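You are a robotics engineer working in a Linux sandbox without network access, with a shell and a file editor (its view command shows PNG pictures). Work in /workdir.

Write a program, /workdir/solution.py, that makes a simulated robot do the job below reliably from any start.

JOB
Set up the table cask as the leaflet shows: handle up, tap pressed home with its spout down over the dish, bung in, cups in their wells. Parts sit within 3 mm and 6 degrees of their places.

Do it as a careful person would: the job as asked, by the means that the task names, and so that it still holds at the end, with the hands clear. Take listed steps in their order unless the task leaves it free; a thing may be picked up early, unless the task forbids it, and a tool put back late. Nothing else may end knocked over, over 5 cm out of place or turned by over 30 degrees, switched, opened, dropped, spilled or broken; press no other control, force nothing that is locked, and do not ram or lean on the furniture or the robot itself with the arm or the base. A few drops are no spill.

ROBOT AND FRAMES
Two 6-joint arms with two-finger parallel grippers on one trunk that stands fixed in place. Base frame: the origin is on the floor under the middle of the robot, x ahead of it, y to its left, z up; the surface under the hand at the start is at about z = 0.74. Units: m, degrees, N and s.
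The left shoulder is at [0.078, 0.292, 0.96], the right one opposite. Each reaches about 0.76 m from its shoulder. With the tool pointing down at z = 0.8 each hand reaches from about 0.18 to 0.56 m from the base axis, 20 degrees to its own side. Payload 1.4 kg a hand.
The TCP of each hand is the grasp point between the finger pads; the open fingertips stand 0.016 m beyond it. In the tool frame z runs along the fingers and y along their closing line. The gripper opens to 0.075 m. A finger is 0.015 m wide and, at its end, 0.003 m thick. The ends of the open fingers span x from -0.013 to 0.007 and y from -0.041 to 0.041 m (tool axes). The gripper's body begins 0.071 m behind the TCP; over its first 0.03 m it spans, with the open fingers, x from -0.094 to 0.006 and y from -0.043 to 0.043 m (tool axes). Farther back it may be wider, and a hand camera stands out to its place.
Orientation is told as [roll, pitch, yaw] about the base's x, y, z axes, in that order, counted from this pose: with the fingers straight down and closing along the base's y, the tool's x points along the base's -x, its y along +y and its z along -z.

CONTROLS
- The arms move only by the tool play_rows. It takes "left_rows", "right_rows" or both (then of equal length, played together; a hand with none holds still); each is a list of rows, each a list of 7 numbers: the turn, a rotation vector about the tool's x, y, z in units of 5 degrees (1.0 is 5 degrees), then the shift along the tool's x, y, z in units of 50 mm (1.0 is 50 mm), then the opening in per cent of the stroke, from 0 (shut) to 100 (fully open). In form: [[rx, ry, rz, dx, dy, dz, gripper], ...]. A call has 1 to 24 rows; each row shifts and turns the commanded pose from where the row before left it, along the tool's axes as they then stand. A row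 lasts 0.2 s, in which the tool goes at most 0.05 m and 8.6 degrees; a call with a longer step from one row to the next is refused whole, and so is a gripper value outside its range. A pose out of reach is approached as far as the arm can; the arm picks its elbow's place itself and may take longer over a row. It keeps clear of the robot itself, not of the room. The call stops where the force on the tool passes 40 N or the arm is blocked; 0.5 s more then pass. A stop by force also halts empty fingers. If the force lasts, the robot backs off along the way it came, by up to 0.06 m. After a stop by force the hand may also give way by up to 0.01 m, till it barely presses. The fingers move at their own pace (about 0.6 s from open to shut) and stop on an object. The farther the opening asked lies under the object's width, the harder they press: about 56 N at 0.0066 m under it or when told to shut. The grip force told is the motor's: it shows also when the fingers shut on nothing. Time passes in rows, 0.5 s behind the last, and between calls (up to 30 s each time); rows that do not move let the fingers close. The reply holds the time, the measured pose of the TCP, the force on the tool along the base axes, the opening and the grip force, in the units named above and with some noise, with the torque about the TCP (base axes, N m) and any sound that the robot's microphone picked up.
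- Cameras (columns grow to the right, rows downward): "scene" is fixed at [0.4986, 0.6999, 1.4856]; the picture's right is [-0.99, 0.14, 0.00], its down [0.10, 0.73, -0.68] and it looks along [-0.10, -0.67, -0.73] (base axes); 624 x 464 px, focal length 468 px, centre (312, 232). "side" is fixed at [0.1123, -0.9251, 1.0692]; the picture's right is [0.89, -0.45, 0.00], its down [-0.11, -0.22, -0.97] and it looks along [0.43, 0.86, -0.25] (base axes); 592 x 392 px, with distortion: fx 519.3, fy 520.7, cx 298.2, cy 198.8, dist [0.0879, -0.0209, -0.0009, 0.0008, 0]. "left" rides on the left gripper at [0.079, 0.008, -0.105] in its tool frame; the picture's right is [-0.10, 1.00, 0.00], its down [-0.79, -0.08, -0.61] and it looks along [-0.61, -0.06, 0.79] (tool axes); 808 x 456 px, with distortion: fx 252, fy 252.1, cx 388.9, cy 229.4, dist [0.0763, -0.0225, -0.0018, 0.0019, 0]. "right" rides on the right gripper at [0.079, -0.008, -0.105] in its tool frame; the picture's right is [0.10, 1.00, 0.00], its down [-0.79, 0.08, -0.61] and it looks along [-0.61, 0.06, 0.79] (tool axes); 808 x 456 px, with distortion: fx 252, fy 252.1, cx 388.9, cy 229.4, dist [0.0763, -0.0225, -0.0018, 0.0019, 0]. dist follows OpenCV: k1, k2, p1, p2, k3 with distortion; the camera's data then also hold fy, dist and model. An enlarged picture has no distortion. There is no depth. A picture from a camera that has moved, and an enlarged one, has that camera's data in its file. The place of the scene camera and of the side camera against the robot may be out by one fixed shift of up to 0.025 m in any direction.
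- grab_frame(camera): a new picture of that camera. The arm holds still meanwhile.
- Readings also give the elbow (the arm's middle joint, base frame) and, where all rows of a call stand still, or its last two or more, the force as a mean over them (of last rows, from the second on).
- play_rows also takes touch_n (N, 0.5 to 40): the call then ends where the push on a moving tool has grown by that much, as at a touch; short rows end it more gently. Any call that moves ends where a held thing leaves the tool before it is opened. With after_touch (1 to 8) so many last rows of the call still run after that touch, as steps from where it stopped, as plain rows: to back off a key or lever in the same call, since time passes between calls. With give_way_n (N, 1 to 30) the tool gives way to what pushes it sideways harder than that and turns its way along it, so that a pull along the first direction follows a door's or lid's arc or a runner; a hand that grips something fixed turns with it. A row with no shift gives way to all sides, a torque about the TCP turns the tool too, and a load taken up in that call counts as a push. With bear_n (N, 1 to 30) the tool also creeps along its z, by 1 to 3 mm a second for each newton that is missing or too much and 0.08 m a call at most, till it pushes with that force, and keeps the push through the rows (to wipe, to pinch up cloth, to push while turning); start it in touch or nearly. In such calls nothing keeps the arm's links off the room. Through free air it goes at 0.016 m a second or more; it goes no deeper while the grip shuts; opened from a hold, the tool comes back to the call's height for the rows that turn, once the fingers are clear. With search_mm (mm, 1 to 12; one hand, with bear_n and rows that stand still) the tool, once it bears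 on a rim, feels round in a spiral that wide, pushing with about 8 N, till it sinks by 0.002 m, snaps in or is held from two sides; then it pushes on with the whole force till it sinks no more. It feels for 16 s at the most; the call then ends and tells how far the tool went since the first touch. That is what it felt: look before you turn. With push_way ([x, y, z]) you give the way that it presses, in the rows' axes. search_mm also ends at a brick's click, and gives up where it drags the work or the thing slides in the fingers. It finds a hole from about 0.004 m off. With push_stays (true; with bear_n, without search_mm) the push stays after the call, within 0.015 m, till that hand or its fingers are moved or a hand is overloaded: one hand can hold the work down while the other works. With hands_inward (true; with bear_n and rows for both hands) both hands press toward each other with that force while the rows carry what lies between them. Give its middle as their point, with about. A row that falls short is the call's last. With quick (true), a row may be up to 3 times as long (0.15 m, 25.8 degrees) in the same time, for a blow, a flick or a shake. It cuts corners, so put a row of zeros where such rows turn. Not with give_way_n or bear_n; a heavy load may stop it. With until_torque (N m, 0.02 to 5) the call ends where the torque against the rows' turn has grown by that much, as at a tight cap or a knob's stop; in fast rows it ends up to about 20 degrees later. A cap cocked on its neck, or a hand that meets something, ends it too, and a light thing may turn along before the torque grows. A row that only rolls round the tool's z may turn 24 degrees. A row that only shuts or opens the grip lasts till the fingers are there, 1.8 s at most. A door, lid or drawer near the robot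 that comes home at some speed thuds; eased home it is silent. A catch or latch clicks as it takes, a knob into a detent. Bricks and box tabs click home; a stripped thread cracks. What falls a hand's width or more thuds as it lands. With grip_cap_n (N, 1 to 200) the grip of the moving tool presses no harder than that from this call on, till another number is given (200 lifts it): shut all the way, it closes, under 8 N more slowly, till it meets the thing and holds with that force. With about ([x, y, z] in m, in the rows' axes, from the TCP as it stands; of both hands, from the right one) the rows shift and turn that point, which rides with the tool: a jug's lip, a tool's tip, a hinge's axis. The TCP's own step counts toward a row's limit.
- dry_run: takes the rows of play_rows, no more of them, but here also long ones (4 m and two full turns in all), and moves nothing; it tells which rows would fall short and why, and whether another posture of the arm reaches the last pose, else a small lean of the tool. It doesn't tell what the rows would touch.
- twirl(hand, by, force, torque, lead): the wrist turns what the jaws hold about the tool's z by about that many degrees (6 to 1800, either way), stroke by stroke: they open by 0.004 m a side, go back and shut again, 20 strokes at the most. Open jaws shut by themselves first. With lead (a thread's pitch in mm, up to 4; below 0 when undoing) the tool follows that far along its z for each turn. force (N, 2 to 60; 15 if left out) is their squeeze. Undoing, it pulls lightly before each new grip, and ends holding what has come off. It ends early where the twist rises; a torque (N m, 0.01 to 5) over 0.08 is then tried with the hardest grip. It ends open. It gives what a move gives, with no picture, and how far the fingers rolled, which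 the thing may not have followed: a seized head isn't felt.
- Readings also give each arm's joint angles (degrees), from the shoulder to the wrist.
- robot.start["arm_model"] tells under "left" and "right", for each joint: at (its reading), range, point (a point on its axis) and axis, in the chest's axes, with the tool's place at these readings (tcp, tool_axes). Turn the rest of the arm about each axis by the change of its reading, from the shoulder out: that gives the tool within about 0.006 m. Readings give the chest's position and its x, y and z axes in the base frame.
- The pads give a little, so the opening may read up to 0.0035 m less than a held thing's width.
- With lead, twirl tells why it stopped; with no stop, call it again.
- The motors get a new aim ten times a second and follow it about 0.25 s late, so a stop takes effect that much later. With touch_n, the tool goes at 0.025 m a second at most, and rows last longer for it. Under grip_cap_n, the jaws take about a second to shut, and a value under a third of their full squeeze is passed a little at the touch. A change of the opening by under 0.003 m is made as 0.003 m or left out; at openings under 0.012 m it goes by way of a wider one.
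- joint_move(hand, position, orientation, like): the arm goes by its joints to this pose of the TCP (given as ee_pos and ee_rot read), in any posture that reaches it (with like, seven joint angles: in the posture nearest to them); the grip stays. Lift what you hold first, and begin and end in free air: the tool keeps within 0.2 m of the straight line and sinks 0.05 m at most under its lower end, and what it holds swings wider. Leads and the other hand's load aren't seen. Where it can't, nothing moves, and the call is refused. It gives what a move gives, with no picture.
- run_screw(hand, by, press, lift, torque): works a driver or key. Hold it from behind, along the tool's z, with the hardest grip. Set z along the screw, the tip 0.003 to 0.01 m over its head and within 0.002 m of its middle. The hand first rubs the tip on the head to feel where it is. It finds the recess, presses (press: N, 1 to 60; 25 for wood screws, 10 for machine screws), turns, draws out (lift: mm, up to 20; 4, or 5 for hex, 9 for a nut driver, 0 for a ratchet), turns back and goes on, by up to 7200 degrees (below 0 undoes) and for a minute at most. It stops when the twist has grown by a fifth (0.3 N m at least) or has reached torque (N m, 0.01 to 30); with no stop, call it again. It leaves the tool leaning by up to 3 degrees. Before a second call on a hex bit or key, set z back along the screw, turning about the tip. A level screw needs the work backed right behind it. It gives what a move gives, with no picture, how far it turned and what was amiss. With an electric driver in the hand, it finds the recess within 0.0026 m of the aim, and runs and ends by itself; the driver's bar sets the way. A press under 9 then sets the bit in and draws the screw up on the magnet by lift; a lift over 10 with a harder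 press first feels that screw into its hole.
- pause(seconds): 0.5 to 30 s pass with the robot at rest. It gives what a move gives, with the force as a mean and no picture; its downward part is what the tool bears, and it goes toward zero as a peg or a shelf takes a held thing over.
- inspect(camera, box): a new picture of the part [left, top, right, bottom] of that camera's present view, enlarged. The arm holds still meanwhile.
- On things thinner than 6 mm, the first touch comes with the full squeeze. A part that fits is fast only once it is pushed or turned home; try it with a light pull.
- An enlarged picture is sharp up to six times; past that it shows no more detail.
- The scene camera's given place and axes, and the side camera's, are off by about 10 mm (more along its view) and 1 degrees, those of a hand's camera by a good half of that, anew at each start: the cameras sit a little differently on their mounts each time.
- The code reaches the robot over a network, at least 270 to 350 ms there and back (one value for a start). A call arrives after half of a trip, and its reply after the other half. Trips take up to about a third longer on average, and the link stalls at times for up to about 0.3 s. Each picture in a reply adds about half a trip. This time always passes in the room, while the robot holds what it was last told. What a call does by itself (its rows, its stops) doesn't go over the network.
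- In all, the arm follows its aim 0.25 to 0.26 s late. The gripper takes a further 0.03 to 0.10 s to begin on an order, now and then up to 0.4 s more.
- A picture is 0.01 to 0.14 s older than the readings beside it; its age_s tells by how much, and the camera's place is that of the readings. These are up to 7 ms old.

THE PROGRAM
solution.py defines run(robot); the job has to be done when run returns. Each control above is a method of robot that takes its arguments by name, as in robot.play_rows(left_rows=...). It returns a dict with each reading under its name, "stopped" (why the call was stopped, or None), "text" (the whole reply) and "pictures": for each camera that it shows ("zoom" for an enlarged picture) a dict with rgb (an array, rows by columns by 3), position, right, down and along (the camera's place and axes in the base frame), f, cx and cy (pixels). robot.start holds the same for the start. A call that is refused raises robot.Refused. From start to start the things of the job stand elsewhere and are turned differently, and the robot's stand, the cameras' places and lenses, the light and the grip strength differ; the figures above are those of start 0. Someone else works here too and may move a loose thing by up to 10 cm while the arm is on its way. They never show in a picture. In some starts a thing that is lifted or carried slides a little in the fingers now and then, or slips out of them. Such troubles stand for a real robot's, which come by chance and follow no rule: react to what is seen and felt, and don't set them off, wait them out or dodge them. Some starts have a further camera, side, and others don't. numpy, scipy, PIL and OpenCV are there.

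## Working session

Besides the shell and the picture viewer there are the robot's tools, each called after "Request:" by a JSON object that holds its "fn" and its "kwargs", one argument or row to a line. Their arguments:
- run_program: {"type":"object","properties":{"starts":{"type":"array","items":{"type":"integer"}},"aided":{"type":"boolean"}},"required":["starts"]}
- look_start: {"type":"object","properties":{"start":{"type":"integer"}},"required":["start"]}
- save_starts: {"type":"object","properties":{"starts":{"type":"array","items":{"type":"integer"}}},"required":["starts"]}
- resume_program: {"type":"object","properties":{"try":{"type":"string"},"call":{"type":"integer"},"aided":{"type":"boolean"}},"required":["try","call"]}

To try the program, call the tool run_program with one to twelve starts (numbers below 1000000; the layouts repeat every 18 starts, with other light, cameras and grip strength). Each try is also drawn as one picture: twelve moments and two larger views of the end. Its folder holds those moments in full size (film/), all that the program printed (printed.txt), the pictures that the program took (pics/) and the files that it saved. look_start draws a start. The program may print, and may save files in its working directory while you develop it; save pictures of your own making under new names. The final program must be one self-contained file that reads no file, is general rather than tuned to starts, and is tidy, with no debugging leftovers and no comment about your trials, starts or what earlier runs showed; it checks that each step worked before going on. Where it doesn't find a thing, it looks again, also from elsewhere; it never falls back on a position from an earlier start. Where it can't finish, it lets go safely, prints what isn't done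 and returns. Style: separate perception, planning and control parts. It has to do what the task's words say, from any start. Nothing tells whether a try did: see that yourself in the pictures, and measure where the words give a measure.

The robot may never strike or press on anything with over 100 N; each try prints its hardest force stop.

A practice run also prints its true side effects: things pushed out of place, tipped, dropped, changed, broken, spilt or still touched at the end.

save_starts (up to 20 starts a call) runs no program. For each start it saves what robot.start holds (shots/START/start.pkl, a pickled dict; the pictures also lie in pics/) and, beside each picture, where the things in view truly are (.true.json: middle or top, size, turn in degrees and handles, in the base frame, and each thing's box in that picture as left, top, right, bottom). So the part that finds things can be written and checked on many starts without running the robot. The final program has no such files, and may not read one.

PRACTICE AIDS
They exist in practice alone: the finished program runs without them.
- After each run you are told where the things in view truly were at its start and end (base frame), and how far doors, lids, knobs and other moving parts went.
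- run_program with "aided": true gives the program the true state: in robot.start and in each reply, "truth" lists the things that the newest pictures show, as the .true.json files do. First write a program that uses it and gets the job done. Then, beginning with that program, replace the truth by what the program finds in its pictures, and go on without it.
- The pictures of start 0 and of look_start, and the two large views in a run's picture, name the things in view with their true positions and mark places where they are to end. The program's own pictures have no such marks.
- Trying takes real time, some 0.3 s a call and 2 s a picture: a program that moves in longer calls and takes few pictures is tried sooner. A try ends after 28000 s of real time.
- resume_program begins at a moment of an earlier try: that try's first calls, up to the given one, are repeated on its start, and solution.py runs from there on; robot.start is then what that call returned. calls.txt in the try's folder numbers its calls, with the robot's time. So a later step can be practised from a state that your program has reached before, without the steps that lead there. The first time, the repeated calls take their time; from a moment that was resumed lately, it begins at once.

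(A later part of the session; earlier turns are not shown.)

```bash
cd /workdir && cat src/74_hands.py src/80_job.py
```

```text
# ======================================================================================
# Control: taking, carrying, seating and leaving things
# ======================================================================================

GRIP_FORCES = {CUP: 30, DISH: 30}
TOW_GRIPS = {PLINTH: 200, RACK: 12}
TOW_LEAD = np.array([2.5, 2, 2, 4, 6, 6]) * DEG
STAND_OFF = 9 * MM


class Hands:
    def __init__(self, robot, world, eyes, planner):
        self.world, self.eyes, self.planner = world, eyes, planner
        self.arms = {limb: Arm(robot, world, limb) for limb in world.limbs}

    def travel(self, limb, q):
        """Goes through free air to the true joint angles q."""
        arm = self.arms[limb]
        load = [apply(inverse(limb.T) @ thing.T, thing.kind.points) for thing in self.world.riders(limb)]
        for _ in range(3):
            path = route(Space(self.world, limb), limb.q, q, limb.opening, np.concatenate(load) if load else None,
                         self.planner.rng, steady=limb.held is self.world.one(CASK))
            if path is None:
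                raise Trouble('no way there')
            arm.follow(path[1:])
            if abs(limb.q - q).max() > 3 * DEG:
                arm.rest(1.5)
            if abs(limb.q - q).max() < 3 * DEG:
                return
            arm.take_over()
        raise Trouble('the arm does not follow')

    def park(self, limb):
        q = self.planner.park(limb)
        if joint_distance(limb.q, q) > 30 * MM:
            self.travel(limb, q)

    def see(self, thing, **options):
        """Measures a thing. Raises Strayed if it, or a large one near it, is not at its place."""
        for other in self.eyes.look(thing, **options):
            if other in self.eyes.look(other):
                raise Strayed(other)

    def check_cradle(self):
        """Measures the cask and the saddles, which may have given way."""
        things = [self.world.one(CASK), *self.world.all(SADDLE)]
        for thing in things:
            thing.loosen(2, 4)
        for thing in things:
            self.see(thing)

    def grasp(self, thing, move, force=200):
        """Shuts the jaws on a thing."""
        limb = move.limb
        arm = self.arms[limb]

        def tool(back):
            return shift(move.take_way * back) @ thing.T @ move.grasp

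        arm.jaws(move.opening)
        self.travel(limb, arm.angles_for(tool(BACK_OFF)))
        if thing.base is None:
            thing.loosen(1, 3)
        self.see(thing)
        if not thing.limb and far_apart(move.start, thing.T, 20 * MM, 12 * DEG):
            raise Trouble(f'the {thing.kind.name} has moved')
        arm.exit = move.take_way
        arm.glide(tool(0.4 * BACK_OFF))
        self.see(thing, cameras=[self.world.hand_cameras[limb]])
        arm.glide(tool(0))
        arm.settle(tool(0), 2 * MM)
        arm.jaws(0, force)
        arm.rest()
        if not 0.7 * move.width - 6 * MM < limb.opening < move.width + 2 * MM or limb.opening < 0.8 * MM:
            raise Strayed(thing)

    def pick(self, thing, move):
        """Takes a thing from where it is, which may be the other hand."""
        limb, giver = move.limb, thing.limb
        arm = self.arms[limb]
        if not giver:
            self.park(self.world.other(limb))
        self.grasp(thing, move, GRIP_FORCES.get(thing.kind, 200))
        if giver:
            self.arms[giver].jaws(giver.opening + 2 * JAW_ROOM + 2 * MM)
        thing.set_on(limb)
        thing.loosen(1.5, 3)
        arm.gripped = limb.opening
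        arm.exit = giver.T[:3, 2] if giver else Z
        if tips_over(thing.kind, thing.T, move.grasp):
            arm.follow(arm.angles_for(thing.T @ TIPPING @ inverse(thing.place.value)), BRISK)
            arm.exit = None
        else:
            arm.withdraw(LIFT)
        if giver:
            self.park(giver)
        self.see(thing)

    def release(self, limb, way, base=None):
        """Opens the hand and draws it back; what it held now rests on base, or on the table."""
        arm, thing = self.arms[limb], limb.held
        if thing:
            thing.set_on(limb if base is None else base)
            thing.loosen(1, 2)
            thing.set_on(base)
        arm.exit = way
        arm.jaws(limb.opening + 2 * JAW_ROOM + 2 * MM)
        arm.withdraw(BACK_OFF)

    def check_grip(self, thing, move):
        self.see(thing, spot=move.goal[:3, 3])
        if far_apart(inverse(move.grasp), thing.place.value, 4 * MM, 7 * DEG):
            raise Trouble(f'the {thing.kind.name} has slid in the fingers')

    def put_down(self, thing, move, by_sight=True):
        """Leaves a held thing on the table, or holds it out for the other hand."""
        limb = thing.limb
        arm = self.arms[limb]
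        poses = [shift(Z * LIFT) @ move.goal]
        if tips_over(thing.kind, move.goal, move.grasp):
            poses = move.goal @ TIPPING[::-1]

        def tools(poses):
            return poses @ inverse(thing.place.value)

        self.park(self.world.other(limb))
        self.travel(limb, arm.angles_for(tools(move.goal if move.in_air else poses[0])))
        if move.in_air:
            return self.see(thing)
        if by_sight:
            self.check_grip(thing, move)
        arm.exit = Z
        arm.follow(arm.angles_for(tools(poses)), BRISK)
        arm.glide(tools(at(0, 0, -3) @ move.goal), GENTLE)
        arm.relax()
        self.release(limb, move.leave_way)
        if by_sight:
            self.see(thing)

    def tow(self, base, handle, move):
        """Slides a base over the table by the thing handle, which is the base itself or stands in it."""
        limb = move.limb
        arm = self.arms[limb]
        self.park(self.world.other(limb))
        self.grasp(handle, move, TOW_GRIPS[base.kind])
        goal = move.goal @ inverse(handle.T) @ base.T
        held = inverse(limb.T) @ base.T
        lead = np.zeros(6)
        for share in (0.5, 1, 1):
            q = arm.angles_for(part_way(base.T, goal, share) @ inverse(held))
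            with contextlib.suppress(Blocked):
                arm.follow([q + lead], GENTLE)
            lead = np.clip(lead + 0.8 * (q - limb.q), -TOW_LEAD, TOW_LEAD)
            arm.relax()
            T = limb.T @ held
            base.put(shift(*T[:2, 3], TABLE_Z) @ spin(Z, yaw_of(T)), (3, 3, 0.5), (0.5, 0.5, 3))
            self.see(base)
            held = inverse(limb.T) @ base.T
            if not far_apart(base.T, goal, 5 * MM, 2.5 * DEG):
                break
        self.release(limb, move.leave_way)
        base.loosen(1, 1)
        self.see(base)


class Seating:
    """Puts the thing that a hand holds into its seat."""

    def __init__(self, hands, thing, seat, move):
        self.hands, self.thing, self.seat, self.move = hands, thing, seat, move
        self.limb = thing.limb
        self.arm = hands.arms[self.limb]
        self.place = inverse(seat.base.T) @ shift(-seat.up * seat.loose) @ move.goal

    def tool(self, height):
        return shift(self.seat.up * height) @ self.seat.base.T @ self.place @ inverse(self.thing.place.value)

    @property
    def tip(self):
        return apply(self.thing.place.value, self.seat.tip)

    @property
    def height(self):
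        return self.seat.height(self.thing)

    def see(self):
        self.hands.see(self.thing, spot=apply(self.seat.T, self.seat.tip))

    def approach(self):
        self.hands.travel(self.limb, self.arm.angles_for(self.tool(LIFT)))
        self.hands.check_grip(self.thing, self.move)
        if far_apart(self.move.goal, self.seat.base.T @ self.place, 20 * MM, 8 * DEG):
            raise Trouble(f'the {self.seat.base.kind.name} has moved')
        self.arm.exit = self.seat.up

    def enter(self):
        """Lines the thing up before the mouth of its seat and leads it a little way in."""
        arm, seat = self.arm, self.seat
        arm.glide(self.tool(seat.depth + STAND_OFF))
        for _ in range(6):
            arm.line_up(self.tool(seat.depth), self.tip, -seat.up, STAND_OFF, seat.slack)
            self.hands.check_grip(self.thing, self.move)
            if arm.line_up(self.tool(seat.depth), self.tip, -seat.up, STAND_OFF, seat.slack, 0) < 1.3 * seat.slack:
                break
        arm.advance(self.tip, -seat.up, self.height - max(seat.depth - 4 * MM, 0))

    def look_after_push(self):
        self.thing.loosen(0.3, 1)
        self.seat.base.loosen(0.5, 0.4)
        self.see()

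    def push_home(self):
        """Presses ever harder while the thing goes in. Tells whether it got far enough."""
        seat, height = self.seat, np.inf
        self.arm.snapped = False
        for force in seat.forces:
            self.arm.press(self.tool(0), self.tip, -force * seat.up)
            self.arm.relax()
            self.look_after_push()
            before, height = height, self.height
            home = height < seat.loose / 2 + 0.6 * MM and not seat.tight
            stuck = height > seat.depth - 1.5 * MM or height > max(before - 0.4 * MM, seat.loose + 2.5 * MM)
            if home or stuck or self.arm.snapped:
                break
        return height < seat.loose + 1.8 * MM

    def check(self):
        if self.seat.kind in (CASK, TAP):
            self.hands.check_cradle()
        self.hands.see(self.thing)
        self.seat.lodge(self.thing)

    def run(self):
        self.hands.park(self.hands.world.other(self.limb))
        self.approach()
        for _ in range(4):
            self.enter()
            if self.push_home() or self.seat.tight and self.height < self.seat.depth - 4 * MM:
                self.hands.release(self.limb, self.move.leave_way, self.seat.base)
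                return self.check()
        raise Trouble(f'the {self.thing.kind.name} does not go in')


class Tapping(Seating):
    """Presses the tap home while the other hand holds the cask down in its saddles and against it."""

    RAMP = np.r_[np.arange(1, 7) / 6, np.ones(10), np.arange(5, -1, -1) / 6][:, None]
    SHAKES = np.pad(SHAKING[:10], ((6, 6), (0, 0)))

    def __init__(self, hands, thing, seat, move):
        super().__init__(hands, thing, seat, move)
        self.cask, self.cradle = seat.base, seat.needs[0]
        self.helper = hands.arms[hands.world.other(self.limb)]
        self.hold = hands.planner.hold(self.helper.limb, thing)

    def push_home(self):
        """Pushes ever harder till the tap snaps in. Each push ebbs within its call, as a lasting one is stopped."""
        arm, helper, seat = self.arm, self.helper, self.seat
        held_at = helper.limb.q
        counter = counter_force(self.cask.T, helper.limb.T)
        most = most_force(helper.limb, held_at, counter)
        arm.snapped = False
        for force in seat.forces:
            q = arm.angles_for(self.tool(max(self.height - 1 * MM, 0)), self.tip)
            try:
                arm.play(arm.aims(q, 0, -self.RAMP * force * seat.up, self.tip) + self.SHAKES, helper,
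                         helper.aims(held_at, 0, self.RAMP * min(force - 2.5, most) * counter - 3 * Z, PAD))
            except Blocked:
                most *= 0.9
            self.look_after_push()
            if arm.snapped or self.cradle.errors(self.cask)[0] > 22 * MM or force > 10 and self.height > 5 * MM:
                return arm.snapped
        return self.height < 0.6 * MM

    def run(self):
        hands = self.hands
        if self.hold is None:
            raise Stumped('no way to hold the cask')
        hands.park(self.limb)
        hands.grasp(self.cask, self.hold)
        self.cask.loosen(1, 1)
        hands.see(self.cask)
        self.approach()
        for _ in range(3):
            self.enter()
            if self.push_home():
                break
            if not self.cradle.holds(self.cask, 3):
                raise Trouble('the cask gives way')
        else:
            raise Trouble('the tap does not go in')
        hands.release(self.limb, self.move.leave_way, self.cask)
        self.helper.relax()
        hands.release(self.helper.limb, self.hold.leave_way)
        self.check()


# ======================================================================================
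# The job
# ======================================================================================

LOOKOUTS = [(0.5, 0.25), (0.5, -0.25), (0.62, 0.45), (0.62, -0.45), (0.3, 0.3), (0.3, -0.3), (0.68, 0.1),
            (0.68, -0.1), (0.35, 0.05), (0.45, 0.55), (0.45, -0.55)]
TRIES = 14


class Job:
    def __init__(self, robot):
        self.robot = robot
        self.world = World(robot.start)
        self.eyes = Eyes(robot, self.world)
        self.finder = Finder(self.world, self.eyes)
        self.planner = Planner(self.world)
        self.towing = Towing(self.world, self.planner)
        self.hands = Hands(robot, self.world, self.eyes, self.planner)
        self.seats = []
        self.homes = {}
        self.setbacks = 0

    def missing(self):
        return [thing for thing in self.world.things if not thing.known]

    def look_out(self, x, y):
        """Points the nearer free hand at a spot of the table. Gives its camera, or None."""
        point = np.array([x, y, TABLE_Z])
        for limb in sorted(self.world.limbs, key=lambda limb: norm(limb.root[:3, 3] - point)):
            q = None if limb.held else self.planner.viewpoint(limb, point)
            if q is not None:
                self.hands.arms[limb].jaws(STROKE)
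                self.hands.travel(limb, q)
                return self.world.hand_cameras[limb]
        return None

    def search(self, spots=()):
        """Looks for all that is missing: from where the cameras are, then from over spots of the table."""
        sought = self.missing()
        self.finder.hints = list(spots)
        self.finder.scan(self.world.cameras)
        lookouts = iter(LOOKOUTS)
        for count in range(len(LOOKOUTS)):
            if not self.missing():
                break
            spot = self.finder.hints.pop(0) if self.finder.hints and count % 3 != 2 else next(lookouts)
            camera = self.look_out(*spot)
            if camera:
                self.finder.scan([camera])
                self.hands.park(camera.limb)
            if count == 1 and self.missing():
                self.finder.scan(self.world.fixed_cameras)
        for base in map(self.world.one, (PLINTH, RACK)):
            if base.known:
                self.homes.setdefault(base, base.T)
        cask = self.world.one(CASK)
        if cask in sought and cask.known:
            self.look_out(*cask.middle[:2])
            self.eyes.find_handle(cask)

    def survey(self):
        for limb, arm in self.hands.arms.items():
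            self.eyes.find_mount(limb)
            arm.take_over()
        self.search()

    def find_in_seat(self, thing):
        """Tries whether a lost thing is in, or half in, the hole that it was last near."""
        racked = [Seat(SADDLE, self.world.one(RACK), place) for place in RACK_SEATS]
        seats = [seat for seat in self.seats + racked
                 if seat.kind is thing.kind and seat.depth and self.filler(seat) in (None, thing)]
        seat = min(seats, key=lambda seat: seat.errors(thing)[0], default=None)
        if seat is None or seat.errors(thing)[0] > 45 * MM:
            return False
        thing.mount(seat.base, seat.place, 1, 1)
        self.look_out(*thing.middle[:2])
        places = seat.place @ shift(np.outer([0, 0.5, 1], seat.depth * Z))
        if not self.eyes.try_places(thing, places, thing.own_cov(np.eye(4), 1.5, 5), 25 * MM):
            return False
        seat.lodge(thing)
        return True

    def find_again(self, thing):
        """Searches for a lost thing; one that is still in the jaws is first set down with care."""
        limb = thing.limb
        if limb and self.hands.arms[limb].holds():
            if self.eyes.find_in_hand(thing):
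                return
            move = self.planner.move_aside(thing)
            if move:
                self.hands.put_down(thing, move, by_sight=False)
        spot = thing.middle[:2]
        if isinstance(thing.base, Thing) and self.look_out(*spot) and thing not in self.eyes.look(thing):
            return
        if self.find_in_seat(thing):
            return
        thing.set_on(None)
        thing.tumbled = thing.kind.mass > 0
        for lost in [thing, *self.world.riders(thing)]:
            lost.known = False
        self.homes.pop(thing, None)
        self.search([spot])
        for seat in self.seats:
            if seat.holds(thing, 3):
                thing.set_on(seat.base)

    def recover(self, trouble):
        """Gets both hands into free air, and what is known back in step with the room."""
        strayed = [trouble.thing] if isinstance(trouble, Strayed) else []
        for limb, arm in self.hands.arms.items():
            if arm.exit is not None:
                arm.relax()
                if not limb.held:
                    arm.jaws(limb.opening + 2 * JAW_ROOM)
                arm.withdraw(LIFT)
            if limb.held and limb.held not in strayed:
                arm.rest(1)
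                if not arm.holds() or limb.held in self.eyes.look(limb.held):
                    strayed.append(limb.held)
        for thing in strayed:
            self.find_again(thing)

    def attempt(self, step, *arguments):
        """Runs a step and tells whether it went through; if not, makes ready for another try."""
        trouble = None
        for _ in range(4):
            try:
                self.recover(trouble) if trouble else step(*arguments)
                return trouble is None
            except (Trouble, self.robot.Refused) as error:
                trouble = error
                self.setbacks += 4 if isinstance(error, Stumped) else 1
        return False

    def filler(self, seat):
        return next((thing for thing in self.world.all(seat.kind) if seat.holds(thing)), None)

    def make_room(self, base):
        """Slides the plinth or the rack a little if its work is out of easy reach."""
        tasks = (self.towing.rack_tasks() if base.kind is RACK else
                 self.towing.plinth_tasks(self.seats, [seat for seat in self.seats if not self.filler(seat)]))
        tow = self.towing.plan(base, self.homes[base], tasks)
        if tow:
            self.empty_hands()
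            self.hands.tow(base, *tow)

    def empty_hands(self, but=None):
        for limb in self.world.limbs:
            if limb.held and limb.held is not but:
                move = self.planner.move_aside(limb.held)
                if move is None:
                    raise Stumped(f'no room for the {limb.held.kind.name}')
                self.hands.put_down(limb.held, move)

    def fetch(self, thing):
        """Moves a thing to a handier part of the table."""
        if not thing.limb:
            move = self.planner.move_aside(thing)
            if move is None:
                return
            self.hands.pick(thing, move)
        self.empty_hands()

    def clear_the_way(self):
        """Fetches what the assembled parts would put out of reach."""
        for _ in range(5):
            things = self.planner.shut_in(self.seats)
            if not things:
                break
            self.attempt(self.fetch, things[0]) or self.attempt(self.empty_hands)

    def choose(self, seat):
        """The thing for a seat: one in a hand or half in the seat, else the handiest spare one."""
        spare = [thing for thing in self.world.all(seat.kind)
                 if thing.known and not any(other.holds(thing, 4) for other in self.seats if other is not seat)]
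        return min(spare, default=None, key=lambda thing: (
            not thing.limb, not seat.holds(thing, 8),
            thing.T[0, 3] if seat.kind is SADDLE else norm(thing.middle - seat.T[:3, 3])))

    def bring(self, thing, seat):
        self.empty_hands(but=thing)
        move = None
        for _ in range(10):
            move = self.planner.next_move(thing, seat, move)
            if move is None:
                self.make_room(thing.base if thing.base is self.world.one(RACK) else self.world.one(PLINTH))
                raise Stumped(f'no way to bring the {thing.kind.name}')
            if thing.limb is not move.limb:
                self.hands.pick(thing, move)
            elif move.via:
                self.hands.put_down(thing, move)
            else:
                return (Tapping if seat.kind is TAP else Seating)(self.hands, thing, seat, move).run()

    def fill(self, seat):
        """One try at a seat. A saddle that has given way under the cask rights itself when that is lifted."""
        thing, cask = self.choose(seat), self.world.one(CASK)
        if thing is None:
            self.search()
            self.setbacks += 3 * (self.choose(seat) is None)
            raise Stumped(f'no {seat.kind.name} in sight')
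        if seat.holds(thing, 4) and self.look_out(*thing.middle[:2]):
            thing.loosen(1, 2)
            self.hands.see(thing)
            if seat.holds(thing):
                return
        cradle = next(other for other in self.seats if other.kind is CASK)
        if seat in cradle.needs and (cask.limb or cradle.holds(cask, 15)):
            return self.bring(cask, cradle) if seat.holds(thing, 2.5) else self.fetch(cask)
        self.bring(thing, seat)

    def review(self):
        """Measures every seated thing once more, with both hands looking down on the plinth."""
        x, y = self.world.one(PLINTH).middle[:2]
        for limb in self.world.limbs:
            self.hands.park(limb)
        self.look_out(x, y)
        for thing in self.world.riders(self.world.one(PLINTH)):
            self.hands.see(thing)

    def assemble(self):
        tries = dict.fromkeys(self.seats, 0)
        for _ in range(3):
            while True:
                seat = next((seat for seat in self.seats if not self.filler(seat) and tries[seat] < TRIES
                             and all(map(self.filler, seat.needs))), None)
                if seat is None:
                    break
                self.setbacks = 0
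                self.attempt(self.fill, seat)
                tries[seat] += max(self.setbacks, 1)
            self.attempt(self.empty_hands)
            if self.attempt(self.review) and all(self.filler(seat) or tries[seat] >= TRIES for seat in self.seats):
                break

    def run(self):
        self.attempt(self.survey) or self.attempt(self.search)
        plinth, rack = self.world.one(PLINTH), self.world.one(RACK)
        if not plinth.known:
            return print('Not done: the plinth is nowhere to be seen.')
        self.seats = leaflet_steps(self.world)
        for base in (plinth, rack):
            if base.known:
                self.attempt(self.make_room, base) or self.attempt(self.make_room, base)
        self.finish()

    def finish(self):
        self.clear_the_way()
        self.assemble()
        for limb in self.world.limbs:
            self.attempt(self.hands.park, limb)
        undone = [seat.kind.name for seat in self.seats if not self.filler(seat)]
        print('Not in place: ' + ', '.join(undone) if undone else 'The cask is set up.')


def run(robot):
    Job(robot).run()
```

```bash
cd /workdir && cat src/70_arm.py src/63_seats.py
```

```text
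# ======================================================================================
# Control: moving a soft arm along true joint angles
# ======================================================================================

DROOP = np.array([0, 0.2, 0.15, 0, 0, 0]) * DEG
FRICTION = np.array([0.35, 0.5, 0.7, 0.8, 0.55, 0.55]) * DEG
FRICTION_PER_LOAD = np.array([0, 0.08, 0, 0, 0, 0]) * DEG
ROCKING = np.array([0.95, 2.4, -1.9, 1.7, 1.3, 1.2]) * DEG
SHAKING = 0.6 * ROCKING * (-1) ** (np.add.outer(np.arange(20), [3, 0, 0, 0, 3, 3]) // 2)
SCATTER = np.array([0.1, 0.17, 0.2, 0.13, 0.06, 0.08]) * DEG
EXTRA_DELAY = np.array([0, 0, 0, 0.1, 0.1, 0.1])
ROW_TIME = 0.2
FAST, BRISK, SLOW, GENTLE = 0.16, 0.08, 0.04, 0.03
EVERY_JOINT = np.ones(6, bool)
NO_FORCE = np.zeros(3)


class Trouble(Exception):
    """Something did not go as planned; the step can be tried again."""


class Blocked(Trouble):
    """The arm has stopped against something."""


class Stumped(Trouble):
    """There is no plan, and little hope that another try finds one."""


class Strayed(Trouble):
    def __init__(self, thing):
        super().__init__(f'the {thing.kind.name} is not where it was')
        self.thing = thing


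class Arm:
    """Commands for one arm.

    droop is how far its joints would hang off their aims without friction. exit is the way back to
    free air while the hand is at work among things. gripped is the opening at which the jaws
    took hold. snapped tells that a part was heard to go home.
    """

    def __init__(self, robot, world, limb):
        self.robot, self.world, self.limb = robot, world, limb
        self.droop = DROOP
        self.friction = FRICTION.copy()
        self.grip = 100.0
        self.gripped = 0.0
        self.exit = None
        self.snapped = False

    def note(self, reply):
        for limb in self.world.limbs:
            limb.note(reply)
        self.snapped |= 'snap' in reply['text']

    def told_tool(self, aims):
        return self.limb.root @ link_frames(aims)[..., 6, :, :]

    def take_over(self):
        """Gives the arm its present place as an absolute aim, from which the rows then count."""
        limb = self.limb
        aim = np.clip(self.aims(limb.q), JOINT_LOW - 2 * DEG, JOINT_HIGH + 2 * DEG)
        tool = self.told_tool(aim)
        angles = Rotation.from_matrix(tool[:3, :3] * [-1, 1, -1]).as_euler('xyz', degrees=True)
        with contextlib.suppress(self.robot.Refused):
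            reply = self.robot.joint_move(hand=limb.name, position=tool[:3, 3].tolist(),
                                          orientation=angles.tolist(), like=limb.as_told(aim))
            limb.aim = limb.read(reply) if reply['stopped'] else aim
            self.note(reply)

    def rows(self, aims):
        """The rows that lead from the present aim through these."""
        tools = self.told_tool(np.r_[[self.limb.aim], aims])
        moves = pose_twist(inverse(tools[:-1]) @ tools[1:])
        return np.c_[moves[:, 3:] / (5 * DEG), moves[:, :3] / (50 * MM), np.full(len(moves), self.grip)]

    def play(self, aims, partner=None, partner_aims=None, **options):
        """Leads the motors through these aims, a row each. Raises Trouble if the arm is stopped.

        The other arm, if given as partner, goes through aims of its own in the same rows.
        """
        arms = [self, partner] if partner else [self]
        paths = np.clip([aims, partner_aims] if partner else [aims], JOINT_LOW - 2 * DEG, JOINT_HIGH + 2 * DEG)
        steps = [np.array([arm.limb.aim for arm in arms])]
        for step in np.swapaxes(paths, 0, 1):
            for count in itertools.count(2):
                parts = np.linspace(steps[-1], step, count)
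                moves = pose_twist(inverse(self.told_tool(parts[:-1])) @ self.told_tool(parts[1:]))
                if norm(moves[..., :3]).max() < 48 * MM and norm(moves[..., 3:]).max() < 8.3 * DEG:
                    break
            steps += list(parts[1:])
        for first in range(1, len(steps), 24):
            part = dict(zip(arms, np.swapaxes(steps[first:first + 24], 0, 1)))
            rows = {arm.limb.name + '_rows': arm.rows(part[arm]).tolist() for arm in arms}
            reply = self.robot.play_rows(**rows, **options)
            for arm in arms:
                arm.limb.aim = arm.limb.read(reply) if reply['stopped'] else part[arm][-1]
            self.note(reply)
            if reply['stopped']:
                for arm in arms:
                    arm.take_over()
                raise (Blocked if 'blocked' in reply['stopped'] else Trouble)(reply['stopped'])

    def rest(self, seconds=0.6):
        self.note(self.robot.pause(seconds=seconds))

    def jaws(self, opening, force=200):
        self.grip = float(np.clip(100 * opening / STROKE, 0, 100))
        self.play([self.limb.aim] * 3, grip_cap_n=force)

    def holds(self):
        """Whether the jaws still have what they took."""
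        return self.limb.opening > max(0.35 * self.gripped, 0.6 * MM)

    def aims(self, q, ways=0, force=NO_FORCE, point=np.zeros(3)):
        """Aims that bring the joints to the true angles q, each moving the way given by ways.

        With force, the point of the hand (in the tool's frame) also presses with it.
        """
        limb = self.limb
        frames = link_frames(q)

        def torques_of(force, point):
            return joint_torques(frames, frames[..., 6, :3, :3] @ point + frames[..., 6, :3, 3], force)

        weight = own_weight(frames)
        load = sum(torques_of(thing.kind.mass * GRAVITY, apply(inverse(limb.T), thing.middle))
                   for thing in self.world.riders(limb))
        lead = (ways * (self.friction + FRICTION_PER_LOAD * abs(weight + load)) - self.droop
                + (torques_of(force, point) - load) / STIFFNESS)
        return q - limb.error(weight - STIFFNESS * lead) + lead

    def learn_droop(self, change):
        self.droop = DROOP + np.clip(self.droop + change - DROOP, -1.8 * DEG, 1.8 * DEG)

    def bearable(self, aim, q):
        """A call that ends with the arm far behind its aim counts as blocked. Gives an aim nearer to q, if needed."""
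        reading = q - self.limb.error(self.limb.torques)
        lag = pose_twist(inverse(self.told_tool(reading)) @ self.told_tool(aim))
        excess = max(norm(lag[:3]) / (62 * MM), norm(lag[3:]) / (8 * DEG))
        return reading + (aim - reading) / excess if excess > 1 else None

    def follow(self, path, speed=FAST):
        """Goes from where the arm is through the true joint angles of path."""
        path = np.r_[[self.limb.q], path]
        lengths = np.maximum(joint_distance(path[1:], path[:-1]),
                             norm(np.diff(path[:, 3:], axis=0)) * 0.27)
        total = np.r_[0, np.cumsum(lengths)]
        if total[-1] < 0.2 * MM:
            return
        count = 1 + int(total[-1] / (speed * ROW_TIME))
        paces = np.r_[0.5, np.ones(count), 0.6, 0.3] if speed > SLOW else np.ones(count)
        marks = np.r_[0, np.cumsum(paces)] / paces.sum() * total[-1]
        q = np.stack([np.interp(marks, total, column) for column in path.T], -1)
        steps = np.diff(q, axis=0)
        ways, way = [], np.zeros(6)
        for step in steps:
            way = np.clip(way + step / (0.12 * DEG), -1, 1)
            ways.append(way)
        ahead = np.r_[steps[1:], np.zeros((1, 6))] * EXTRA_DELAY / ROW_TIME
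        aims = self.aims(q[1:], np.array(ways)) + ahead
        for end in [*range(17, len(aims) - 1, 18), len(aims) - 1]:
            eased = self.bearable(aims[end], q[end + 1])
            self.play([*aims[end - end % 18:end], *[aims[end]] * (2 if eased is None else 5),
                       aims[end] if eased is None else eased])
        if speed == SLOW:
            beyond = np.clip(self.limb.q - q[-1], -0.6 * DEG, 0.6 * DEG) * (abs(q[-1] - q[0]) > 1.2 * DEG)
            self.learn_droop(0.25 * beyond)
            self.friction -= 0.25 * beyond * way

    def angles_for(self, tools, point=np.zeros(3)):
        q = self.limb.reach(tools, point)
        if np.any(self.limb.margin(q) < -1 * DEG):
            raise Trouble('out of reach')
        return q

    def glide(self, tool, speed=SLOW):
        """Goes the straight way to a pose of the tool."""
        start = self.limb.T
        shares = np.linspace(0, 1, 3 + int(norm(tool[:3, 3] - start[:3, 3]) / (10 * MM)))[1:]
        self.follow(self.angles_for(part_way(start, tool, shares)), speed)

    def withdraw(self, distance):
        """Goes back along exit, as far as the arm can."""
        way, self.exit = self.exit, None
        for share in (1, 0.7, 0.4):
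            tool = shift(way * distance * share) @ self.limb.T
            if self.limb.margin(self.limb.reach(tool)) > 0:
                return self.glide(tool)

    def relax(self):
        """Stays in place with no push left in the motors."""
        self.play([self.aims(self.limb.q)] * 2)

    def rock(self, q, joints=EVERY_JOINT):
        """Rocks some joints about q with a dying swing, which friction can't stop far from q."""
        limb = self.limb
        middle = self.aims(np.where(joints, q, limb.q))
        swing = np.repeat(np.r_[np.linspace(1, 0.37, 10) * (-1) ** np.arange(10), 0], 2)
        self.play(middle + swing[:, None] * ROCKING * joints)
        self.learn_droop(0.5 * np.clip(limb.q - q, -0.6 * DEG, 0.6 * DEG) * joints)

    def levers(self, point):
        """How a point of the hand and the hand's turn change with each joint."""
        frames = self.limb.frames()
        return jacobian(frames, apply(frames[6], point))

    def settle(self, tool, tolerance):
        """Rocks those joints into place that keep the tool from this pose."""
        for _ in range(3):
            q = self.angles_for(tool)
            if norm(tool[:3, 3] - self.limb.T[:3, 3]) > tolerance:
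                off = abs(q - self.limb.q) * norm(self.levers(np.zeros(3))[:3].T)
                self.rock(q, off > min(0.4 * tolerance, 0.9 * off.max()))

    def lead_joint(self, point, way):
        """The joint that, turning alone, takes a point of the hand most nearly along way."""
        levers = self.levers(point)[:3].T
        return int(np.argmax(abs(unit(levers) @ way) * (norm(levers) > 0.1) - [0, 0, 0, 0.1, 0.1, 1]))

    def line_up(self, tool, point, way, gap, tolerance, tries=10):
        """Stands gap short of a pose, so that one joint alone can take a point of the hand there.

        Gives how far the point would miss its place.
        """
        limb = self.limb
        tool = limb.frames(self.angles_for(tool, point))[6]
        lead = self.lead_joint(point, way)
        others = np.arange(6) != lead
        for attempt in range(tries + 1):
            J = self.levers(point)
            drive = J[:, lead] / (J[:3, lead] @ way)
            miss = np.r_[apply(tool, point) - apply(limb.T, point),
                         turn_vector(tool[:3, :3] @ limb.T[:3, :3].T)]
            ahead = miss[:3] @ way
            miss -= drive * ahead
            J = J - np.outer(drive, way @ J[:3])
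            placed = 0.6 * gap < ahead < 2 * gap and norm(miss[3:]) < 1.3 * DEG
            if placed and norm(miss[:3]) < tolerance or attempt == tries:
                return norm(miss[:3])
            if not placed or norm(miss[:3]) > 5 * MM:
                q = self.angles_for(tool)
                q[lead] -= gap / (self.levers(point)[:3, lead] @ way)
                self.rock(q, others if 0.6 * gap < ahead < 2 * gap else EVERY_JOINT)
                continue
            options = []
            for count in (1, 2, 3):
                for joints in map(list, itertools.combinations(np.flatnonzero(others), count)):
                    scale = np.r_[np.ones(3), np.full(3, tolerance / (1.5 * DEG))]
                    A, b = J[:, joints] * scale[:, None], miss * scale
                    step = np.linalg.lstsq(A, b, rcond=None)[0]
                    options.append((np.sum((A @ step - b) ** 2) + np.sum((A * SCATTER[joints]) ** 2), joints, step))
            _, joints, step = min(options, key=lambda option: option[0])
            q = limb.q
            q[joints] += step
            self.rock(q, np.isin(np.arange(6), joints))

    def advance(self, point, way, distance):
        """Takes a point of the hand along way by turning one joint, while friction holds the rest."""
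        limb = self.limb
        lead = self.lead_joint(point, way)
        step = np.eye(6)[lead] * distance / (self.levers(point)[:3, lead] @ way)
        shares = np.r_[np.linspace(0, 1, 3 + int(distance / (5 * MM))), 1, 1]
        goal = limb.q + step
        self.play(self.aims(limb.q + shares[:, None] * step, np.sign(step)))
        for _ in range(3):
            if (goal - limb.q)[lead] / step[lead] * distance > 2 * MM:
                self.play([limb.aim + np.sign(step) * 0.3 * DEG] * 2)

    def press(self, tool, point, force):
        """Goes to a pose while a point of the hand presses with a force; shaking overcomes friction."""
        start, q = self.limb.q, self.angles_for(tool, point)
        shares = np.minimum(np.arange(1, 21) / 10, 1)[:, None]
        aims = self.aims(start + shares * (q - start), 0, shares * force, point)
        with contextlib.suppress(Blocked):
            self.play(np.r_[aims + SHAKING, aims[-1:], [self.aims(q)] * 2])


class Seat:
    """The place on the thing base where the leaflet wants a thing of some kind.

    The thing's point tip goes in first, and for the length depth. It has to meet its place within
    slack, and takes up to force to go home. The hand may let go of it when it is loose above its place.
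    """

    FITS = {  # tip, depth, slack, loose (millimetres), forces
        SADDLE: (-10, 9, 0.6, 2, (5, 10, 16)),
        DISH: (0, 11, 0.8, 3, (2, 4)),
        CASK: (70, 0, 0.9, 0, (3,)),
        TAP: (-11, 10, 0.5, 0, (4, 8, 12, *range(16, 45, 3))),
        BUNG: (0, 10, 0.6, 0, (5, 10)),
        CUP: (0, 11, 0.9, 3, (2, 4)),
    }
    SHIFT, TURN = 2.2 * MM, 4.5 * DEG

    def __init__(self, kind, base, place, needs=()):
        self.kind, self.base, self.place, self.needs = kind, base, place, needs
        *lengths, self.forces = self.FITS[kind]
        tip, self.depth, self.slack, self.loose = np.array(lengths) * MM
        self.tip = tip * Z
        self.tight = kind in (TAP, BUNG)

    @property
    def T(self):
        return self.base.T @ self.place

    @property
    def up(self):
        """The way out of the seat."""
        return self.base.T[:3, 2] if self.kind is CASK else self.T[:3, 2]

    def height(self, thing):
        return (apply(thing.T, self.tip) - apply(self.T, self.tip)) @ self.up

    def errors(self, thing):
        """How far a thing is shifted and turned from this place; a shift that the seat rules out counts less."""
        T = inverse(self.T) @ thing.T
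        off = apply(T, self.kind.middle) - self.kind.middle
        if self.depth:
            off *= 0.4, 1 if self.kind is SADDLE else 0.4, 1 if off[2] > 0 else 0.4
        turned = angle_between(T[:3, 2], Z) if self.kind.round else norm(pose_twist(T @ self.kind.same)[:, 3:]).min()
        return norm(off), turned

    def holds(self, thing, leeway=1):
        shifted, turned = self.errors(thing)
        return (thing.known and thing.kind is self.kind and not thing.limb
                and shifted < leeway * self.SHIFT and turned < leeway * self.TURN)

    def lodge(self, thing):
        """Ties a thing to this seat's hole if it was measured well within it."""
        if self.depth and self.holds(thing, 0.75):
            thing.lodge(self.place)


def leaflet_steps(world):
    """The seats in the leaflet's order; among seats of a kind, those farthest from the robot first."""
    plinth, cask = world.one(PLINTH), world.one(CASK)

    def on_plinth(kind, places):
        return sorted((Seat(kind, plinth, place) for place in places), key=lambda seat: -seat.T[0, 3])

    saddles, dish = on_plinth(SADDLE, SADDLE_SEATS), Seat(DISH, plinth, DISH_SEAT)
    cradle = Seat(CASK, plinth, CASK_SEAT, saddles)
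    return (saddles + [dish, cradle, Seat(TAP, cask, TAP_SEAT, [cradle]), Seat(BUNG, cask, BUNG_SEAT, [cradle])]
            + on_plinth(CUP, CUP_SEATS))
```

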